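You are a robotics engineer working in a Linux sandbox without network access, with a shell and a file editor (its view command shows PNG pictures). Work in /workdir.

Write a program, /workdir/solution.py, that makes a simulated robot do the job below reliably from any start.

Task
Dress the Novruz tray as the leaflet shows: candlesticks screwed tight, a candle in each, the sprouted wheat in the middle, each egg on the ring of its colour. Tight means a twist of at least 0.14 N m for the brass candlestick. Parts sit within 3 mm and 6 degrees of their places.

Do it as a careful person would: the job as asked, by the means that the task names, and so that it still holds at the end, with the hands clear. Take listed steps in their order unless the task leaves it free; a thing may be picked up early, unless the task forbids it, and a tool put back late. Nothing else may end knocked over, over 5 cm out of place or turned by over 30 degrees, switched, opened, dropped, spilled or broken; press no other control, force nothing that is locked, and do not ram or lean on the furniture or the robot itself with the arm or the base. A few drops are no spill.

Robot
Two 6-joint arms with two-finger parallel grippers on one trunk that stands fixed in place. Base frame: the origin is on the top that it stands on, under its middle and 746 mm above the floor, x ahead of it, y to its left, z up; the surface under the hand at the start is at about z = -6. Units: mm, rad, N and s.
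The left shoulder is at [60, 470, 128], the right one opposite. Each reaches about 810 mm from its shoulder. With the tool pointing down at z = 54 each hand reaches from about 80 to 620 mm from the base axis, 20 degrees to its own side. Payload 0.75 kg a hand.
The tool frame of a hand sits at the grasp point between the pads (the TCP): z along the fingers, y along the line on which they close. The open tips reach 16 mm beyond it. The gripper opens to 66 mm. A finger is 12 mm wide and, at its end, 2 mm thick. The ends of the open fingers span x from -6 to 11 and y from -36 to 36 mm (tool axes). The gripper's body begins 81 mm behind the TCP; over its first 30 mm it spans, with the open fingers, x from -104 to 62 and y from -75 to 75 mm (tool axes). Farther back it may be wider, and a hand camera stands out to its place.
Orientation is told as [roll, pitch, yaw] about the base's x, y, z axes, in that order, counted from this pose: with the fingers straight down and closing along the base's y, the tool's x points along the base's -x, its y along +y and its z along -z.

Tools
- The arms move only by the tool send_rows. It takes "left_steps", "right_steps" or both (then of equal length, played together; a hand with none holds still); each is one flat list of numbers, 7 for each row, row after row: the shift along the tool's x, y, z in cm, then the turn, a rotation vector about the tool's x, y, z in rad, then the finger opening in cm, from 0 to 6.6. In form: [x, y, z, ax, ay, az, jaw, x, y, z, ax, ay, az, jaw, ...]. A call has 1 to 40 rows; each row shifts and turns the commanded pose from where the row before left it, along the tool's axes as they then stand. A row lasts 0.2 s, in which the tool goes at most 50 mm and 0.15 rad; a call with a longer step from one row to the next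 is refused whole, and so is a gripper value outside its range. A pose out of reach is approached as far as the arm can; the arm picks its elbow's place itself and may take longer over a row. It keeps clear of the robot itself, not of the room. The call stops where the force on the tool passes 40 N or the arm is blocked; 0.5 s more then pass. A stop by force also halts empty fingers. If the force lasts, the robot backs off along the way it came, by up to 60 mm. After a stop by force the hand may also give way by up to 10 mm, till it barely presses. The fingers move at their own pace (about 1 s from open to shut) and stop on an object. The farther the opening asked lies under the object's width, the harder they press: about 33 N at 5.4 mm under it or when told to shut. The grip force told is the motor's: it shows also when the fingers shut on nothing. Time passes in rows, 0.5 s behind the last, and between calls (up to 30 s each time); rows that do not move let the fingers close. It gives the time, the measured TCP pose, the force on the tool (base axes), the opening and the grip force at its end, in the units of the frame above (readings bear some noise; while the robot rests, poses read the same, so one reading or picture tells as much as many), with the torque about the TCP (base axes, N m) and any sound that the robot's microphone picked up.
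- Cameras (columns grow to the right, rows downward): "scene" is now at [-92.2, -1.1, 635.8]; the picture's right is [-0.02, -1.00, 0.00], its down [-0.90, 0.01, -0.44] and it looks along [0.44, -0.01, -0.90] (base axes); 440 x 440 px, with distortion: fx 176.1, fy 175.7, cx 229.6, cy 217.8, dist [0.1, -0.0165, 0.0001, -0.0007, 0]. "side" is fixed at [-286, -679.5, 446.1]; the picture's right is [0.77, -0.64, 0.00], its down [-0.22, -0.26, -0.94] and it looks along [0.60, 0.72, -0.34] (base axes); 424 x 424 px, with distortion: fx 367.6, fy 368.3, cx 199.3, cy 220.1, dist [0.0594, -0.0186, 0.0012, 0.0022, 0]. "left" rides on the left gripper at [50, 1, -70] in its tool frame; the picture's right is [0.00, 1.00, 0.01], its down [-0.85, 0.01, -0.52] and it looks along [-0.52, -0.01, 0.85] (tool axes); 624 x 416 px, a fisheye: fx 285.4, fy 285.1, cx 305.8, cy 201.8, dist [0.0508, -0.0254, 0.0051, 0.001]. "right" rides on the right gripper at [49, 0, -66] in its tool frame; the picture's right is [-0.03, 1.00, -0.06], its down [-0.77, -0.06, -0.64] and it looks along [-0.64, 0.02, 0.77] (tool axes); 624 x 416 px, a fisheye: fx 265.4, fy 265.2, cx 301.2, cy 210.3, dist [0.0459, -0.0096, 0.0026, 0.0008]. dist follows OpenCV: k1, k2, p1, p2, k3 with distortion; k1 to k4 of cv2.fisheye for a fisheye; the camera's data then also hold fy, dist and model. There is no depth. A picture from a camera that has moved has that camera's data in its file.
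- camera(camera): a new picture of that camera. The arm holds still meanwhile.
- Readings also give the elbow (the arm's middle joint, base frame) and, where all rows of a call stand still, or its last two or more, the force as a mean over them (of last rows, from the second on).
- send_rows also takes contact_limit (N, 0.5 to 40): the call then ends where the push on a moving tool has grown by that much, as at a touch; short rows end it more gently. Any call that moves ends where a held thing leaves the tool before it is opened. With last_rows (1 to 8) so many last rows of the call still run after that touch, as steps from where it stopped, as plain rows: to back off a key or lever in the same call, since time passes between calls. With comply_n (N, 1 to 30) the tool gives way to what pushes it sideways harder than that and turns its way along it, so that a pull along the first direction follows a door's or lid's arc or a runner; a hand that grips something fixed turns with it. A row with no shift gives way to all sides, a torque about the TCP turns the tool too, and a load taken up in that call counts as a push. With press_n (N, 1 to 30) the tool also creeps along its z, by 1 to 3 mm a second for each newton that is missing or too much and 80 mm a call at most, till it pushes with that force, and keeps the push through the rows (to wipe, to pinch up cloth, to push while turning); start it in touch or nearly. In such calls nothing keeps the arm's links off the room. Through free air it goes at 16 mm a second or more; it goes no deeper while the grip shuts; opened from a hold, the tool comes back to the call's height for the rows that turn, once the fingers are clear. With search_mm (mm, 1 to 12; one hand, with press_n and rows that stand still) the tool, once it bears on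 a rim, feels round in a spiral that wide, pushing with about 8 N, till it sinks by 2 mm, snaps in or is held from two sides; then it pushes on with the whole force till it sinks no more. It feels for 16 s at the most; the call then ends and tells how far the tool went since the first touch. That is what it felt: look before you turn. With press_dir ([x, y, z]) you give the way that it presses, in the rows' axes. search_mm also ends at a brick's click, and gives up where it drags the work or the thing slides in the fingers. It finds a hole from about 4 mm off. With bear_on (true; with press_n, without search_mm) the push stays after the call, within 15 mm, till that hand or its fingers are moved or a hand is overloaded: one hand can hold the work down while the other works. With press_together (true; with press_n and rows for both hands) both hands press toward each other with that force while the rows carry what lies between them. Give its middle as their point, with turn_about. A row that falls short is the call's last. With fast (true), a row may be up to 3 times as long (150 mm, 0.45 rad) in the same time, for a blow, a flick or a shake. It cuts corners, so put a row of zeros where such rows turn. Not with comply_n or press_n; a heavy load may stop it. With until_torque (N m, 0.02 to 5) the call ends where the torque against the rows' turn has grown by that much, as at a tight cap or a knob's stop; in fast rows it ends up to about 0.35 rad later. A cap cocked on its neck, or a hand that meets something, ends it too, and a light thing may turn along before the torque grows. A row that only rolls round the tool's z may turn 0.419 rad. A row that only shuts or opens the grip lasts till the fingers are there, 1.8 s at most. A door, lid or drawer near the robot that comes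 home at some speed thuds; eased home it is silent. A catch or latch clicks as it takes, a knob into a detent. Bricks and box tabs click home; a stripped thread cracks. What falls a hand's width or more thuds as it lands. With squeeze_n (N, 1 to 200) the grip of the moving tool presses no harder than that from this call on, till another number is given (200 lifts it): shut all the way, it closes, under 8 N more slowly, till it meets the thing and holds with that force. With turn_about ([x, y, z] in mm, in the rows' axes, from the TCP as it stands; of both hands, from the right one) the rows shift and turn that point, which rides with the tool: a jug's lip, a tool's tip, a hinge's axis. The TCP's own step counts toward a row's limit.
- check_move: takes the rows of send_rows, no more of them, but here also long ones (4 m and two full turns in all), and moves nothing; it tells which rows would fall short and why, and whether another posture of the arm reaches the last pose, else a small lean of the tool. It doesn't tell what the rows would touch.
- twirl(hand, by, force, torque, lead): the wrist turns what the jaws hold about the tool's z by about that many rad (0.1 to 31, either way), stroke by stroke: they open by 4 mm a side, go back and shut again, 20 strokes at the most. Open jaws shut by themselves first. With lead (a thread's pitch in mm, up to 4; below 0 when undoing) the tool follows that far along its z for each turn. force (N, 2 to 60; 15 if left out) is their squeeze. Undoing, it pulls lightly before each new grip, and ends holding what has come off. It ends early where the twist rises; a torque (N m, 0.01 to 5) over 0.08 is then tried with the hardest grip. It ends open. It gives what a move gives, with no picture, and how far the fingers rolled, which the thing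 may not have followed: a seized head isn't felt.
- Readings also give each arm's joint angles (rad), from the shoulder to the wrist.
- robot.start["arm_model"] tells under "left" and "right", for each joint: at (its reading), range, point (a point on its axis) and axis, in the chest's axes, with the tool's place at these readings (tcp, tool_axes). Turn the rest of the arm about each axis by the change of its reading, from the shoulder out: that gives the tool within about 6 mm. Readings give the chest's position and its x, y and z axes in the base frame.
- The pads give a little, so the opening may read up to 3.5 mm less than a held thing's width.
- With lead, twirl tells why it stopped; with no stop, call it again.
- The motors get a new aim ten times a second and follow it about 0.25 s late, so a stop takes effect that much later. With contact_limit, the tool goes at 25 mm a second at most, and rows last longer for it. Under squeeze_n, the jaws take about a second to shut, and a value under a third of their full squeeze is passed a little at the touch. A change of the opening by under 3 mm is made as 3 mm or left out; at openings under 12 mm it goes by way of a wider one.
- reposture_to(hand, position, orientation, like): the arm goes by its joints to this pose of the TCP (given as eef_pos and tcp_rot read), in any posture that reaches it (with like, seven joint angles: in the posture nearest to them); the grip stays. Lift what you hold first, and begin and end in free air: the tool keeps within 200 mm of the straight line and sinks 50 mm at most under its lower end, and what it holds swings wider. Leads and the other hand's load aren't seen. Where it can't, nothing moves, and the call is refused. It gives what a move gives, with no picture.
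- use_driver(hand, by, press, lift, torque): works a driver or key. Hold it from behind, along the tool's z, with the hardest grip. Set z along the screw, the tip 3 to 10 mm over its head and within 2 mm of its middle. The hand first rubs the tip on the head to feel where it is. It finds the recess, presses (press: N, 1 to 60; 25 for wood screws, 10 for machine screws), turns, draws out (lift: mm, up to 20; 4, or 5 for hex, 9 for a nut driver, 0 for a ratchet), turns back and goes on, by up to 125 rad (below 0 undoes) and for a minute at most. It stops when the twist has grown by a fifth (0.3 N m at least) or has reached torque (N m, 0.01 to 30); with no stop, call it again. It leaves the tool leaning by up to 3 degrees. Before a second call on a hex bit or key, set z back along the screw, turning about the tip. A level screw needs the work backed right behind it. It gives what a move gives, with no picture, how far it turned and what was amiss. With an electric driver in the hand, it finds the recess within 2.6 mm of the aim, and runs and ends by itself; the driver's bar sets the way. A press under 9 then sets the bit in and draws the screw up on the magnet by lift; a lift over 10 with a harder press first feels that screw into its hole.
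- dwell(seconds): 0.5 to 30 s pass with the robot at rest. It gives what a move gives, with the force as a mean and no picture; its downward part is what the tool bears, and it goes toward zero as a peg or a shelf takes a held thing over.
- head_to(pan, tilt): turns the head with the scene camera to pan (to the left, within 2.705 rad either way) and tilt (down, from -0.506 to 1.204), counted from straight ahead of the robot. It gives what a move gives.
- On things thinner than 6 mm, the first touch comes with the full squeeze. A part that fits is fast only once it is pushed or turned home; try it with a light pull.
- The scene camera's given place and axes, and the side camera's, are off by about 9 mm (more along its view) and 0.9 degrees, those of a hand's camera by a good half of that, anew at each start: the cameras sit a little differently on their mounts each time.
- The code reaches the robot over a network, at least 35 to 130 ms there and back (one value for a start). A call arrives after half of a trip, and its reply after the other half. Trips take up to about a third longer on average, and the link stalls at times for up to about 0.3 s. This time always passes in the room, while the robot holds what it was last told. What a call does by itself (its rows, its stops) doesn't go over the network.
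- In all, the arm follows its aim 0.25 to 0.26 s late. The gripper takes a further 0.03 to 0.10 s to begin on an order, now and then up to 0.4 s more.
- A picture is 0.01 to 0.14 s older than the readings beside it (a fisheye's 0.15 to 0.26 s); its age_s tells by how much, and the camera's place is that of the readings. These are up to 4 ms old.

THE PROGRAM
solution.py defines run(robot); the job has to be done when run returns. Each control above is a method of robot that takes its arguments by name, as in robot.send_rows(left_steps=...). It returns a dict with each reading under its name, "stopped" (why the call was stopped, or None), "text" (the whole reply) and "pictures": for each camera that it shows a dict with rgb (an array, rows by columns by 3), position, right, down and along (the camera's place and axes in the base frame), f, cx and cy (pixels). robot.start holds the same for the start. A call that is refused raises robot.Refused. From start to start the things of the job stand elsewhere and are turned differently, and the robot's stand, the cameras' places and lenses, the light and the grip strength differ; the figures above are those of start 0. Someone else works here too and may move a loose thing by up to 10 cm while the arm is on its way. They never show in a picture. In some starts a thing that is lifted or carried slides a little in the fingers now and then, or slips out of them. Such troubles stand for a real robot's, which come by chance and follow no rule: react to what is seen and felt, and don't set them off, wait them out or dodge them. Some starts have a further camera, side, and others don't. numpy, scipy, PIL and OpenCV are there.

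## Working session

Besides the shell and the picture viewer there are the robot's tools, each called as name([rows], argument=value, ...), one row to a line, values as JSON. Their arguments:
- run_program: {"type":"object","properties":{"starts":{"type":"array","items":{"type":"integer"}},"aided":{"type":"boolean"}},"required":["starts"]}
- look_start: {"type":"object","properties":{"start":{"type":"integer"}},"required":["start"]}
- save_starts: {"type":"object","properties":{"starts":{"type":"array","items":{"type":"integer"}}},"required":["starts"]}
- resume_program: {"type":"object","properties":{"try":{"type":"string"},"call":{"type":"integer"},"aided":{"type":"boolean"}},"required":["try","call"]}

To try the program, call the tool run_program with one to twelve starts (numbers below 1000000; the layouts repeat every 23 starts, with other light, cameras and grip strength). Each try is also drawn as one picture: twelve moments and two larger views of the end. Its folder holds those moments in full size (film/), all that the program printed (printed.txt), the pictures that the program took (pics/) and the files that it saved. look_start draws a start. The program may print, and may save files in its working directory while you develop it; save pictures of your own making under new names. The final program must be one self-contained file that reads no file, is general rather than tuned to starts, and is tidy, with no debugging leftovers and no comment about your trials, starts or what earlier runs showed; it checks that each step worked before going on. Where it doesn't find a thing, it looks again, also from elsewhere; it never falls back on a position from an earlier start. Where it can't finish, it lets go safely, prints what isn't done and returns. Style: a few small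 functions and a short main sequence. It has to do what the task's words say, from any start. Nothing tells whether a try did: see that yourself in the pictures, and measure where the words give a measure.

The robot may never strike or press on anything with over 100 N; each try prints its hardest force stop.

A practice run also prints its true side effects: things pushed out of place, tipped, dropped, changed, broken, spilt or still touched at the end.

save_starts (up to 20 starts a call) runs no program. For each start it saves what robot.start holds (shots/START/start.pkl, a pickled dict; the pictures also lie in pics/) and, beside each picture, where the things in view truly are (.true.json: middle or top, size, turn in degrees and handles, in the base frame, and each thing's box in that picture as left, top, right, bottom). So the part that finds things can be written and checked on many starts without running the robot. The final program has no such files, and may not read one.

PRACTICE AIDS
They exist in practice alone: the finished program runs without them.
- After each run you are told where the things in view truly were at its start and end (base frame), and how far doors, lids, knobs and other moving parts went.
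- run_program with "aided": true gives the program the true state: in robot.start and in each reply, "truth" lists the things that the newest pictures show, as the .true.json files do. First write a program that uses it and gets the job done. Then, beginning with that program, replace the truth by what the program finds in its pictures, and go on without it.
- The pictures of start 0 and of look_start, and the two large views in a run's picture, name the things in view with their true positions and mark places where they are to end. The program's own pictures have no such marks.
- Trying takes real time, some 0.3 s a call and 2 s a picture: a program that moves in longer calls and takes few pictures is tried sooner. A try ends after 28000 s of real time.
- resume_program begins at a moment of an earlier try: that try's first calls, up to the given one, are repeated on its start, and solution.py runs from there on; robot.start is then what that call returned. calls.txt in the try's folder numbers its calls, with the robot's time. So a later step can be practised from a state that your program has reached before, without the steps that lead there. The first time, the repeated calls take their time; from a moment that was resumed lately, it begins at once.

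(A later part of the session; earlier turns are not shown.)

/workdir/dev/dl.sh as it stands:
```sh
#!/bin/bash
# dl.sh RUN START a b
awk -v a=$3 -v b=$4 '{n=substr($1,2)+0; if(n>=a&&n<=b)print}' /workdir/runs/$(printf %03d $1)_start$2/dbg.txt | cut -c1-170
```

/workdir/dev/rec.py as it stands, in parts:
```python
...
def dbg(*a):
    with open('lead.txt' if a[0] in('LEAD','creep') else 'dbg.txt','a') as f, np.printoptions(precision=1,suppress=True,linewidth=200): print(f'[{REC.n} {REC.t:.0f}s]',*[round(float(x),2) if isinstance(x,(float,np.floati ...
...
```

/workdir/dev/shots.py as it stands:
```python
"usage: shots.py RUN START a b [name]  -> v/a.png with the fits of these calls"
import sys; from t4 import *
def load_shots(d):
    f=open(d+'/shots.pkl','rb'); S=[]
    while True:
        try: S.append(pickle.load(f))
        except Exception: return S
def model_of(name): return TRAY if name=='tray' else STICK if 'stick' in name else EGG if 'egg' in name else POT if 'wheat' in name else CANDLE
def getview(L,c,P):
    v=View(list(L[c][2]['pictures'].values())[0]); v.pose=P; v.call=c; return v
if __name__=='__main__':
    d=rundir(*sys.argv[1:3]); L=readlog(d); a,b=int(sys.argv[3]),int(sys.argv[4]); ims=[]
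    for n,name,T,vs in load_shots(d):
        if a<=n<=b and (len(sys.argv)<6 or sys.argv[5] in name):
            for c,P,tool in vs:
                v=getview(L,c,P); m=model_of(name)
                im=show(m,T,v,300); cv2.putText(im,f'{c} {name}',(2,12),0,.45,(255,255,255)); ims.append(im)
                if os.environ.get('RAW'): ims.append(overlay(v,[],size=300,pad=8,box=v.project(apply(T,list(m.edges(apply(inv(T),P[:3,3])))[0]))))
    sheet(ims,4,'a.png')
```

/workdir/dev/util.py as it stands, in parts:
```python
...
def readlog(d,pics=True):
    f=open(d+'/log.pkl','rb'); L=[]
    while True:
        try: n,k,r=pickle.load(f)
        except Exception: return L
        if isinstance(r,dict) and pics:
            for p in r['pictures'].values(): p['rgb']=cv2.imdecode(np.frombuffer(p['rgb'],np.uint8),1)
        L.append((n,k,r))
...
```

```bash
cd /workdir/dev; cat > t54.py <<'E'
from ck import *
import re
for d in sorted(glob.glob('../runs/02[12]_*')):
    L=readlog(d); ev=[]
    for l in open(d+'/dbg.txt'):
        n=int(l[1:].split()[0])
        if ' plan ' in l: name=l.split()[3]; how=l.split()[5][0]+l.split()[7]; egg=' egg' in l and 'to 0 ' in l
        if '  last' in l and egg: ev.append((name,how,n))
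    for k,(name,how,n) in enumerate(ev):
        end=min([m-25 for nm,_,m in ev[k+1:] if nm==name]+[len(L)])
        seq=[]
        for i in range(n-12,end):
            if L[i][0]=='camera':
                t=[t['tilt'] for t in L[i][2]['truth'] if t['name']==name+' dyed egg']
                if t and(not seq or seq[-1][1]!=t[0] or seq[-1][0]<n): seq.append((i,t[0]))
        if max(t for i,t in seq)>=3: print(d[-11:],name,how,n,' '.join(f'{i-n}:{t}' for i,t in seq[:14]))
E
python3 t54.py
```

```text
021_start12 blue l-9.0 577 -11:0 -9:4 -1:4 5:0
021_start12 yellow l-54.0 613 -12:85 -10:0 -8:1 -1:1 5:0
021_start13 green r-63.0 475 -12:100 -10:1 -7:0 -2:1 -1:1 5:0
021_start13 blue r-45.0 513 -11:84 -9:1 -8:1 -6:2 -5:2 -1:0 5:2 45:3
021_start13 red l-45.0 592 -12:84 -11:84 -9:1 -8:1 -5:1 -1:1 5:0
021_start14 blue l-45.0 721 -10:85 -8:1 -6:0 -1:1 5:1
021_start14 red l-63.0 755 -11:85 -9:0 -7:1 -2:1 -1:2 5:1
021_start16 blue l-63.0 513 -12:101 -11:101 -9:1 -6:0 -1:1 5:2
021_start16 red l-63.0 553 -11:100 -10:100 -8:1 -6:1 -2:1 -1:1 5:1
021_start17 green l-45.0 472 -12:84 -10:2 -9:2 -7:1 -6:1 -1:0 5:0
021_start17 yellow l-63.0 536 -11:101 -9:1 -7:1 -1:1 5:1
021_start17 blue l-63.0 568 -10:101 -8:1 -6:0 -1:1 5:1
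021_start17 red l-9.0 607 -12:3 -10:3 -2:3 -1:3 5:4
021_start18 green l-45.0 339 -11:2 -10:2 -8:1 -2:1 -1:1 5:3
021_start18 blue l-54.0 475 -10:0 -9:0 -1:1 5:3 82:4
021_start18 red l-63.0 511 -11:101 -9:1 -7:1 -2:1 -1:1 5:0
021_start21 yellow l-45.0 337 -10:85 -8:1 -7:1 -5:1 -1:0 5:1
021_start21 green r-54.0 410 -12:101 -10:2 -7:1 -1:0 5:4 39:5
021_start21 red l-63.0 450 -12:1 -9:1 -1:0 5:2 68:3
022_start46 green r-63.0 409 -10:101 -8:0 -6:1 -1:2 5:4 38:5
022_start50 blue l0.0 459 -10:3 -2:2 -1:2 5:3 138:5
022_start50 green r-63.0 519 -11:101 -9:3 -8:3 -6:1 -2:0 -1:0 5:0
022_start50 yellow l-9.0 592 -11:3 -7:3 -1:3 5:3
022_start50 blue r-18.0 716 -10:5 -8:1 -6:1 -2:1 -1:1 5:0
022_start52 blue l-54.0 432 -11:4 -7:0 -1:0 5:1 42:0
022_start52 green l-54.0 504 -12:101 -10:0 -8:1 -1:1 5:0
022_start54 yellow l-54.0 340 -12:101 -10:0 -8:0 -1:1 5:5 141:6
022_start54 green l-54.0 374 -12:85 -10:0 -7:0 -1:0 5:1 62:0
022_start54 red l-63.0 437 -9:101 -7:1 -5:1 -1:1 5:1
022_start55 green r-45.0 488 -11:84 -9:2 -7:0 -1:1 5:0
022_start55 red l-54.0 526 -12:83 -10:1 -9:1 -6:0 -5:0 -1:0 5:1 68:0
022_start55 yellow l-63.0 596 -12:101 -10:0 -9:0 -7:1 -6:1 -2:0 -1:0 5:1
022_start65 green l-9.0 472 -12:6 -9:6 -8:6 -2:0 -1:0 5:3
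022_start65 green l-9.0 504 -11:1 -9:1 -1:1 5:3 41:4
022_start65 red l-63.0 540 -12:101 -10:1 -8:1 -1:1 5:1
022_start65 blue l-63.0 609 -12:1 -9:1 -1:1 5:3
022_start66 green r-36.0 528 -12:0 -4:1 -3:1 -1:0 5:9
022_start66 green r-9.0 562 -12:11 -11:11 -9:1 -7:1 -1:1 5:0
022_start66 blue r-36.0 663 -12:2 -9:1 -1:0 5:11
022_start66 yellow l-54.0 731 -10:93 -8:0 -6:1 -1:0 5:0
022_start66 red l-54.0 767 -12:102 -10:2 -9:2 -6:1 -5:1 -1:0 5:1
022_start68 yellow l-18.0 458 -11:1 -9:1 -1:0 5:9
022_start68 yellow l-9.0 492 -11:2 -3:2 -1:3 5:2 61:3
022_start68 blue l-63.0 556 -11:3 -8:1 -3:0 -1:1 5:2 66:0
022_start68 red l-63.0 636 -11:4 -8:4 -1:1 5:0
022_start68 yellow l-9.0 774 -12:2 -10:3 -9:3 -1:3 5:7
```

```bash
cd /workdir/dev; grep -h -n "RESULT yellow" ../runs/022_start54/dbg.txt ../runs/022_start68/dbg.txt; grep -h "inspect yellow" ../runs/022_start54/dbg.txt ../runs/022_start68/dbg.txt; ./dl.sh 22 54 335 356 | cut -c1-150
```

```text
352:[350 703s] RESULT yellow egg [0.5 0.4 1. ] 2.73 <true -0.5 -0.3 0.7 tilt 5>
587:[564 1064s] RESULT yellow egg [1.1 0.3 0.8] 4.22 <true -0.5 -0.3 -0.3 tilt 6>
456:[469 918s] RESULT yellow egg [-1.1 -1.4 -0.1] 4.64 <true -0.2 0.9 -0.6 tilt 9>
495:[502 978s] RESULT yellow egg [ 0.4 -0.1  0.4] 1.41 <true -0.2 -0.1 -0.6 tilt 2>
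766:[749 1379s] RESULT yellow egg [-0.3 -0.7 -0. ] 5.76 <true -0.2 -0.1 -0.6 tilt 3>
805:[785 1439s] RESULT yellow egg [ 0.  -0.5  0.3] 9.51 <true -0.2 0.9 -0.6 tilt 7>
844:[819 1497s] RESULT yellow egg [ 0.2  0.1 -0.1] 1.37 <true -0.2 -0.1 -1.6 tilt 0>
[289 599s] inspect yellow egg [243.9 236.3  26.4] 85.85 0.82 <err 0.6 0.2 0.3 tilt 86>
[319 645s] inspect yellow egg [101.3 197.5  17.5] 100.61 0.93 <err 0.1 -0.2 0.4 tilt 101>
[350 703s] inspect yellow egg [165.5 -75.   36.7] 2.73 0.76 <err 1.0 0.2 0.7 tilt 5>
[564 1064s] inspect yellow egg [165.9 -75.7  36.4] 4.22 0.87 <err 1.4 -0.5 1.3 tilt 6>
[405 810s] inspect yellow egg [213.9 423.5  11.8] 100.94 0.95 <err -2.4 -0.6 -0.6 tilt 101>
[435 860s] inspect yellow egg [222.6 315.8  29.4] 2.34 0.74 <err -1.3 0.7 0.0 tilt 3>
[469 918s] inspect yellow egg [145.6 -30.   30.8] 4.64 0.67 <err -0.1 0.7 1.3 tilt 9>
[502 978s] inspect yellow egg [146.3 -32.   31.3] 1.41 0.71 <err 0.6 -0.1 1.9 tilt 2>
[749 1379s] inspect yellow egg [144.8 -31.1  29.4] 5.76 0.77 <err -1.5 -0.4 -0.1 tilt 3>
[785 1439s] inspect yellow egg [145.8 -31.7  32. ] 9.51 0.88 <err -0.3 -0.8 2.6 tilt 7>
[819 1497s] inspect yellow egg [146.1 -31.5  29.8] 1.37 0.7 <err 0.6 -0.4 1.3 tilt 0>
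[335 677s] settle [ 1.   1.1 -2.3] [-0.2  4.3  1.4  2.2  5.9 -6. ]
[336 678s] settle [-0.4  0.1 -1.9] [ -0.    3.7  -2.9 -11.8  -1.6   6.3]
[337 680s] settle [-0.4 -0.7  0.3] [-0.4  0.6 -0.9  4.5 -1.  -2.3]
[339 682s] held [-0.9  0.1  0.6] 0.94 0.76 tilt 1.13 <err 0.3 -0.5 0.2 tilt 1>
[339 682s] tray [-0.9  0.5 -0.4] 0.78
[339 682s]   rel [ 0.8 -0.8  2.3] <true -0.5 0.7 1.7 tilt 1>
[340 684s]   last <true -0.5 0.7 0.7 tilt 1>
[342 686s] grip 56.08 56.8
[343 688s] CK
[343 688s] travel 4.81
[346 694s] find_tray [-0.6 -0.  -0. ] [0.74, 0.74]
[346 694s] travel 0.3
[348 698s] travel 0.6
[350 703s] inspect yellow egg [165.5 -75.   36.7] 2.73 0.76 <err 1.0 0.2 0.7 tilt 5>
[350 703s] tray [0.1 0.4 0.4] 0.87
[350 703s] RESULT yellow egg [0.5 0.4 1. ] 2.73 <true -0.5 -0.3 0.7 tilt 5>
[350 703s] CK
[350 703s] travel 0.0
[352 707s] travel 0.0
[354 710s] inspect green egg [185.3 314.5  26.7] 84.15 0.95 <err 0.4 -1.1 0.6 tilt 84>
[354 710s] plan green egg left lean -54.0 pick 1.14 total 1.97 to 0 0.0
[354 710s] travel 0.62
[356 716s] hover [1.4 0.2 1.2] 0.22 0.87 <err 1.8 -0.9 1.8 tilt 84>
```

```bash
cd /workdir; ls; wc -l src/*.py; cat dev/build.sh; cat src/90_main.py
```

```text
__pycache__
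dev
pics
runs
shots
solution.py
src
src_021
start0
v
  101 src/10_geometry.py
  128 src/20_shapes.py
  270 src/30_views.py
  217 src/40_arm.py
   91 src/45_moving.py
   45 src/50_calib.py
  294 src/60_table.py
   97 src/70_plan.py
  229 src/80_hands.py
   80 src/90_main.py
 1552 total
#!/bin/bash
# usage: build.sh [experiment.py]  -> dev build with recorder; build.sh final -> clean
cd /workdir; cat src/*.py > dev/sol.py
if [ "$1" = final ]; then cp dev/sol.py solution.py; else cat dev/sol.py ${1:+dev/$1} dev/rec.py > solution.py; fi
python3 -m py_compile solution.py


# ---------------------------------------------------------------- the job


# How far a thing may seem to be beside and above its place, and how far it may seem to lean.
TOLERANCES = {STICK: (10, 10, 10), POT: (4, 3, 6.5), EGG: (3, 4, 3.5), CANDLE: (6, 4, 6.5)}


def sits(table, thing, place, views):
    """Whether the views show a thing upright in its place on the tray; once it did, it may lean a little more."""
    if apart(thing.pose, table.tray.pose @ shift(place)) > 20:
        return False
    off = apply(inv(table.tray_as_seen(views)), thing.pose[:3, 3]) - place
    dbg('RESULT', thing.name, off, tilt(thing.pose), offby(table, thing, place))
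    aside, above, lean = TOLERANCES[thing.model]
    return norm(off[:2]) < aside and off[2] < above and tilt(thing.pose) < lean + 1.5 * thing.placed


def bring(table, thing, place):
    """Bring a thing to its place on the tray and see that it sits there; gives what is amiss, if anything."""
    failed, trouble = [], "it does not stay in its place"
    for attempt in range(12):
        checkpoint(table)
        try:
            if attempt:
                find_tray(table)
            thing.placed = sits(table, thing, place, locate(table, thing))
            if not thing.placed:
                goal = table.tray.pose @ shift(place)
                arm, tool, stop = plan(table, thing, goal, failed)
                failed.append(tool)
                pick(table, thing, arm, tool)
                put(table, thing, arm, stop, HOLDS[thing.model].depth * size(goal) * (stop is goal))
                failed.pop()
            elif thing.loose:
                tighten(table, thing, place)
            else:
                return None
        except Setback as setback:
            dbg('SETBACK', thing.name, setback)
            trouble = str(setback)
            if not table.active.jaw:
                let_go(table, thing, table.active)
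    return f"{thing.name}: {trouble}"


def leaflet_steps(table):
    """The things and their places on the tray, in the leaflet's order."""
    def leftward(place):
        return apply(table.tray.pose, np.array(place))[1]

    studs = sorted(STUDS, key=leftward, reverse=True)
    eggs = sorted(table.eggs, key=lambda egg: leftward(RINGS[egg.colour]))
    return ([(stick, stud + (STUD_SEAT + THREAD + 27.5) * Z) for stick, stud in zip(table.sticks, studs)]
            + [(table.wheat, (TRAY_FLOOR + 50) * Z)]
            + [(egg, RINGS[egg.colour] + (RING_TOP + EGG_SEAT) * Z) for egg in eggs]
            + [(candle, stud + (STUD_SEAT + 33.8 + 62.8) * Z) for candle, stud in zip(table.candles, studs)])


def dress_tray(table):
    """Take the leaflet's steps, then see once more to all that stands loose."""
    steps = leaflet_steps(table)
    for thing, place in [step for step in steps if step[0].loose or not step[0].placed] + steps[2:-1]:
        trouble = bring(table, thing, place)
        if trouble:
            raise Setback(trouble)


def run(robot):
    table = Table(robot)
    try:
        get_bearings(table)
        dress_tray(table)
    except Setback as setback:
        missing = [thing.name for thing in table.things if thing.loose or not thing.placed]
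        print(f"Stopped at {setback}. Not done: {', '.join(missing)}.")
    for arm in table.arms:
        with contextlib.suppress(Setback):
            table.park(arm)
```

```bash
cd /workdir; cat src/80_hands.py
```

```text
# ---------------------------------------------------------------- picking up and setting down


def aligned(T, like):
    """The pose T of a round thing, turned about its axis to be as like another pose as can be."""
    return pose(swing(like[:3, 2], T[:3, 2]) @ like[:3, :3], T[:3, 3])


def check_grip(thing, arm):
    if abs(arm.gap + 0.5 - HOLDS[thing.model].width * size(thing.pose)) > 6:
        raise Setback("it is not held as meant")


def grip(thing, arm):
    arm.grip(0, HOLDS[thing.model].squeeze)
    check_grip(thing, arm)


def hold_at(thing, arm, T):
    thing.pose, arm.held = T, inv(arm.tool()) @ T
    arm.load = apply(arm.held, thing.model.cloud[::11])


def fit_held_candle(candle, expected, view):
    """One picture hardly tells how far off a candle's foot is, so only a long slide along its axis is believed."""
    slid = [fit(CANDLE, expected @ shift(slide * Z), [view], (11, 8, 6, 4, 3, 2), SNUG) for slide in (0, -12, -24, 12)]
    T, support = polish(CANDLE, max(slid, key=SECOND)[0], [view])
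    foot, axis = apply(T, candle.foot), unit(T[:3, 2])
    doubted = np.interp((foot - apply(expected, candle.foot)) @ axis, [-16, -8, -5, 5, 8, 16], [0, -5, -5, 5, 5, 0])
    sight = foot - view.pose[:3, 3]
    return shift(-sight * doubted / (sight @ axis)) @ T, support


def in_hand(thing, arm):
    """Look how the held thing sits in the hand; gives the view."""
    check_grip(thing, arm)
    view = arm.look()
    expected = arm.tool() @ arm.held
    T, support = fit_held_candle(thing, expected, view) if thing.model is CANDLE else polish(thing.model, expected, [view])
    dbg('held', (inv(arm.tool()) @ T - arm.held)[:3, 3], tilt(T, expected), support, 'tilt', tilt(T), truly(None, thing, T))
    shot(thing, T, [view])
    if support < 0.3:
        raise Setback("it does not show between the fingers")
    hold_at(thing, arm, aligned(T, expected))
    return view


def pick(table, thing, arm, tool):
    """Grasp a thing, after a last look from just above it, and lift it."""
    pad, arm.jaw = np.array(HOLDS[thing.model].pad), opening(thing)
    travel(table.use(arm), arm.joints(shift(30 * retreat(tool)) @ tool), table.relief(), rest=1)
    view = arm.look()
    T, support = polish(thing.model, thing.pose, [view])
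    dbg('hover', (T - thing.pose)[:3, 3], np.degrees(angle(T[:3, 2], thing.pose[:3, 2])), support, truly(table, thing, T))
    shot(thing, T, [view])
    needed = 0.27 if tinted(thing.model, thing.colour, T, [view]) > 0.27 else 0.7
    if support < needed or max(apart(T, thing.pose), tilt(T, thing.pose)) > 8:
        raise Setback("it has been moved")
    tool, thing.pose = aligned(T, thing.pose) @ inv(thing.pose) @ tool, aligned(T, thing.pose)
    arm.settle(shift(20 * retreat(tool)) @ tool, pad, 2.0)
    arm.settle(shift(7 * retreat(tool)) @ tool)
    arm.settle(tool, pad, 1.2)
    arm.held = inv(arm.tool()) @ thing.pose
    arm.held[1, 3] = 0
    grip(thing, arm)
    arm.follow(arm.line(arm.q, 40 * Z), pace=20)
    try:
        in_hand(thing, arm)
    except Setback:
        if arm.gap > 5:
            arm.ease(tool)
        raise


def placings(thing, arm, target, relief):
    """The tool poses that set the held thing down at the pose target, and their costs."""
    return [part[0] for part in options(arm, thing, target, inv(rigid(arm.held))[None], relief)]


def carry(table, thing, arm, target):
    """Bring the held thing to a little above the pose target; gives that pose, turned as it is held."""
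    relief = table.relief(thing)
    tools, costs = placings(thing, arm, target, relief)
    q = arm.joints(shift((HOLDS[thing.model].depth + 20) * Z) @ tools)
    best = np.argmin(costs + 0.05 * abs(q - arm.q).max(1))
    dbg('carry', costs[best], q[best])
    if costs[best] > 20:
        raise Setback("it cannot be set down as it is held")
    travel(arm, q[best], relief, rest=1)
    return tools[best] @ arm.held


def release(thing, arm):
    arm.load = arm.load[:0]
    arm.stay()
    arm.grip(opening(thing))
    arm.follow(arm.line(arm.q, 30 * retreat(arm.tool())), pace=10)


def put(table, thing, arm, target, depth=0):
    """Set the held thing down at the pose target, in a seat that deep.

    On the seat's rim it is wiggled, then aimed anew. A soft arm that presses down slides outward, so it aims short.
    """
    target, carried = carry(table, thing, arm, target), arm.held
    place, entry = apply(inv(table.tray.pose), target[:3, 3]), min(depth, 7)
    inward = unit((arm.shoulder - target[:3, 3]) * [1, 1, 0])

    def tool(height, short=0.0):
        return shift(height * Z + short * inward) @ aligned(target, thing.pose) @ inv(arm.held)

    def offset_seen():
        view = in_hand(thing, arm)
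        if table.on_tray(target):
            target[:3, 3] = apply(table.tray_as_seen([arm.past_fingers(view)]), place)
        dbg('  rel', apply(thing.pose, thing.foot) - apply(target, thing.foot), offby(table, thing, place))
        return apply(thing.pose - target, thing.foot)

    def entered():
        *aside, height = offset_seen()
        return height < depth - entry / 2 and np.hypot(*aside) < 5.5 and tilt(thing.pose) < 5

    offset_seen()
    for short in (0.7, 1.5, 0.3, 2.2, -0.5, 1.1):
        if tilt(arm.held, carried) > 7:
            target, carried = carry(table, thing, arm, target), arm.held
        arm.settle(tool(depth + 10, short), apply(arm.held, thing.foot), 2)
        offset_seen()
        arm.settle(tool(depth + 6.5, short))
        arm.settle(tool(depth + 3, short), apply(arm.held, thing.foot), 0.6)
        touch = tool(depth - entry - 1, short)
        arm.ease(touch, pace=4)
        if not depth or entered():
            break
        arm.ease(*shift(1.3 * level(np.arange(6) * np.pi / 2.5)) @ touch, touch, pace=3)
        if entered():
            break
        if thing.model is CANDLE:
            hold_at(thing, arm, shift((depth - (thing.pose - target)[2, 3]) * Z) @ thing.pose)
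        arm.follow(arm.line(arm.q, 8 * Z), pace=7)
    else:
        raise Setback("it does not go into its seat")
    arm.ease(tool(-2, 0.5), pace=4)
    thing.pose = arm.tool() @ arm.held
    dbg('  last', offby(table, thing, place))
    release(thing, arm)


def set_aside(table, thing, arm):
    """Put the held thing on the free spot that suits its hold best."""
    relief = table.relief(thing)
    spots = [(fee + placings(thing, arm, T, relief)[1].min(), T) for T, fee in rests(table, thing, thing.pose, relief)]
    if not spots:
        raise Setback("there is no free spot for it")
    put(table, thing, arm, min(spots, key=FIRST)[1])


def let_go(table, thing, arm):
    """Empty the hand after a setback: set its load aside, or else lower it onto whatever lies below."""
    arm.grip(0, HOLDS[thing.model].squeeze)
    if len(arm.load) and arm.gap > 5:
        with contextlib.suppress(Setback):
            return set_aside(table, thing, arm)
    if len(arm.load):
        points, relief = apply(arm.tool(), arm.load), table.relief(thing)
        drop = max((points[:, 2] - relief.top[relief.cells(points)]).min(), 0)
        thing.pose = shift(-drop * Z) @ arm.tool() @ arm.held
        with contextlib.suppress(Setback):
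            arm.follow(arm.line(arm.q, -drop * (arm.gap > 5) * Z), pace=10)
    with contextlib.suppress(Setback):
        release(thing, arm)


def widest_stroke(table, stick):
    """The arm, tool pose and angle of the longest free turn of a hand on a candlestick; far out, the hand leans a bit."""
    relief, rolls, hold, strokes = table.relief(stick), np.arange(-2.7, 2.71, 0.1), HOLDS[STICK], []
    for arm in table.arms:
        leans = rot(np.outer(np.radians(range(12)), unit(np.cross(stick.pose[:3, 3] - arm.shoulder, Z))))
        tools = pose(leans @ DOWN, apply(stick.pose, hold.heights[0] * Z)) @ shift(np.negative(hold.pad))
        for tool in tools[in_range(arm.joints(shift(22 * Z) @ tools))][:1]:
            q = np.c_[np.tile(arm.joints(tool)[:5], (len(rolls), 1)), rolls]
            free = (relief.risk(arm, q, opening(stick)) < 0.6) & (abs(arm.tool(q)[:, 2, 1]) < 0.05)
            strokes += [(arm, arm.tool(q[run][0]), np.ptp(rolls[run])) for run, in ndimage.find_objects(*ndimage.label(free))]
    strokes = [stroke for stroke in strokes if stroke[2] > 0.35]
    if not strokes:
        raise Setback("there is no room to turn it")
    return max(strokes, key=lambda stroke: stroke[2] - norm(stroke[1][:3, 3] - stroke[0].shoulder) / 100)


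def height_on_stud(table, stick, arm, seated):
    """Look how far a candlestick is above its seat, and where the light tray has crept to."""
    view = arm.look()
    table.move_tray(table.tray_as_seen([arm.past_fingers(view)], FLAT))
    seat = table.tray_as_seen([arm.past_fingers(view)]) @ shift(seated)
    guess = shift((stick.pose - seat)[2, 3] * Z) @ seat
    stick.pose, support = fit(STICK, guess, [view], (10, 7, 5, 3, 2, 2), (0.02, 0.02, 0.001, 0.1, 0.1, 5))
    dbg('stroke', (stick.pose - seat)[:3, 3], support, truly(table, stick)); shot(stick, stick.pose, [view])
    if support < 0.3:
        raise Setback("it has come off its stud")
    return (stick.pose - seat)[2, 3]


def tighten(table, stick, place):
    """Screw a candlestick down on its stud stroke by stroke, and pull it tight with a last slow turn.

    That turn asks for a twist well over the tight one, and for less of a margin where the fingers slip first.
    """
    stick.pose = table.tray.pose @ shift(place)
    arm, tool, stroke = widest_stroke(table, stick)
    arm.jaw, resisted, margin = opening(stick), False, 0.5
    travel(table.use(arm), arm.joints(shift(30 * Z) @ tool), table.relief())
    arm.settle(shift(20 * Z) @ tool, Z, 2)
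    reach = tool[:3, 3] - stick.pose[:3, 3]
    for _ in range(8 + int(30 / stroke)):
        height = height_on_stud(table, stick, arm, place - THREAD * Z)
        arm.settle(pose(tool[:3, :3], stick.pose[:3, 3] + reach), Z, 0.8)
        grip(stick, arm)
        last = resisted and height < 1.5
        resisted = arm.roll(0.6, TIGHT * (1 + margin)) if last else arm.roll(stroke, TIGHT / 2)
        arm.stay()
        arm.grip(opening(stick))
        if last and resisted:
            stick.loose = False
            return arm.follow(arm.line(arm.q, 30 * Z), pace=10)
        margin = max(margin - 0.2 * last, 0.1)
        arm.follow([np.r_[arm.q[:5], arm.joints(tool)[5]]])
    raise Setback("it does not get tight")
```

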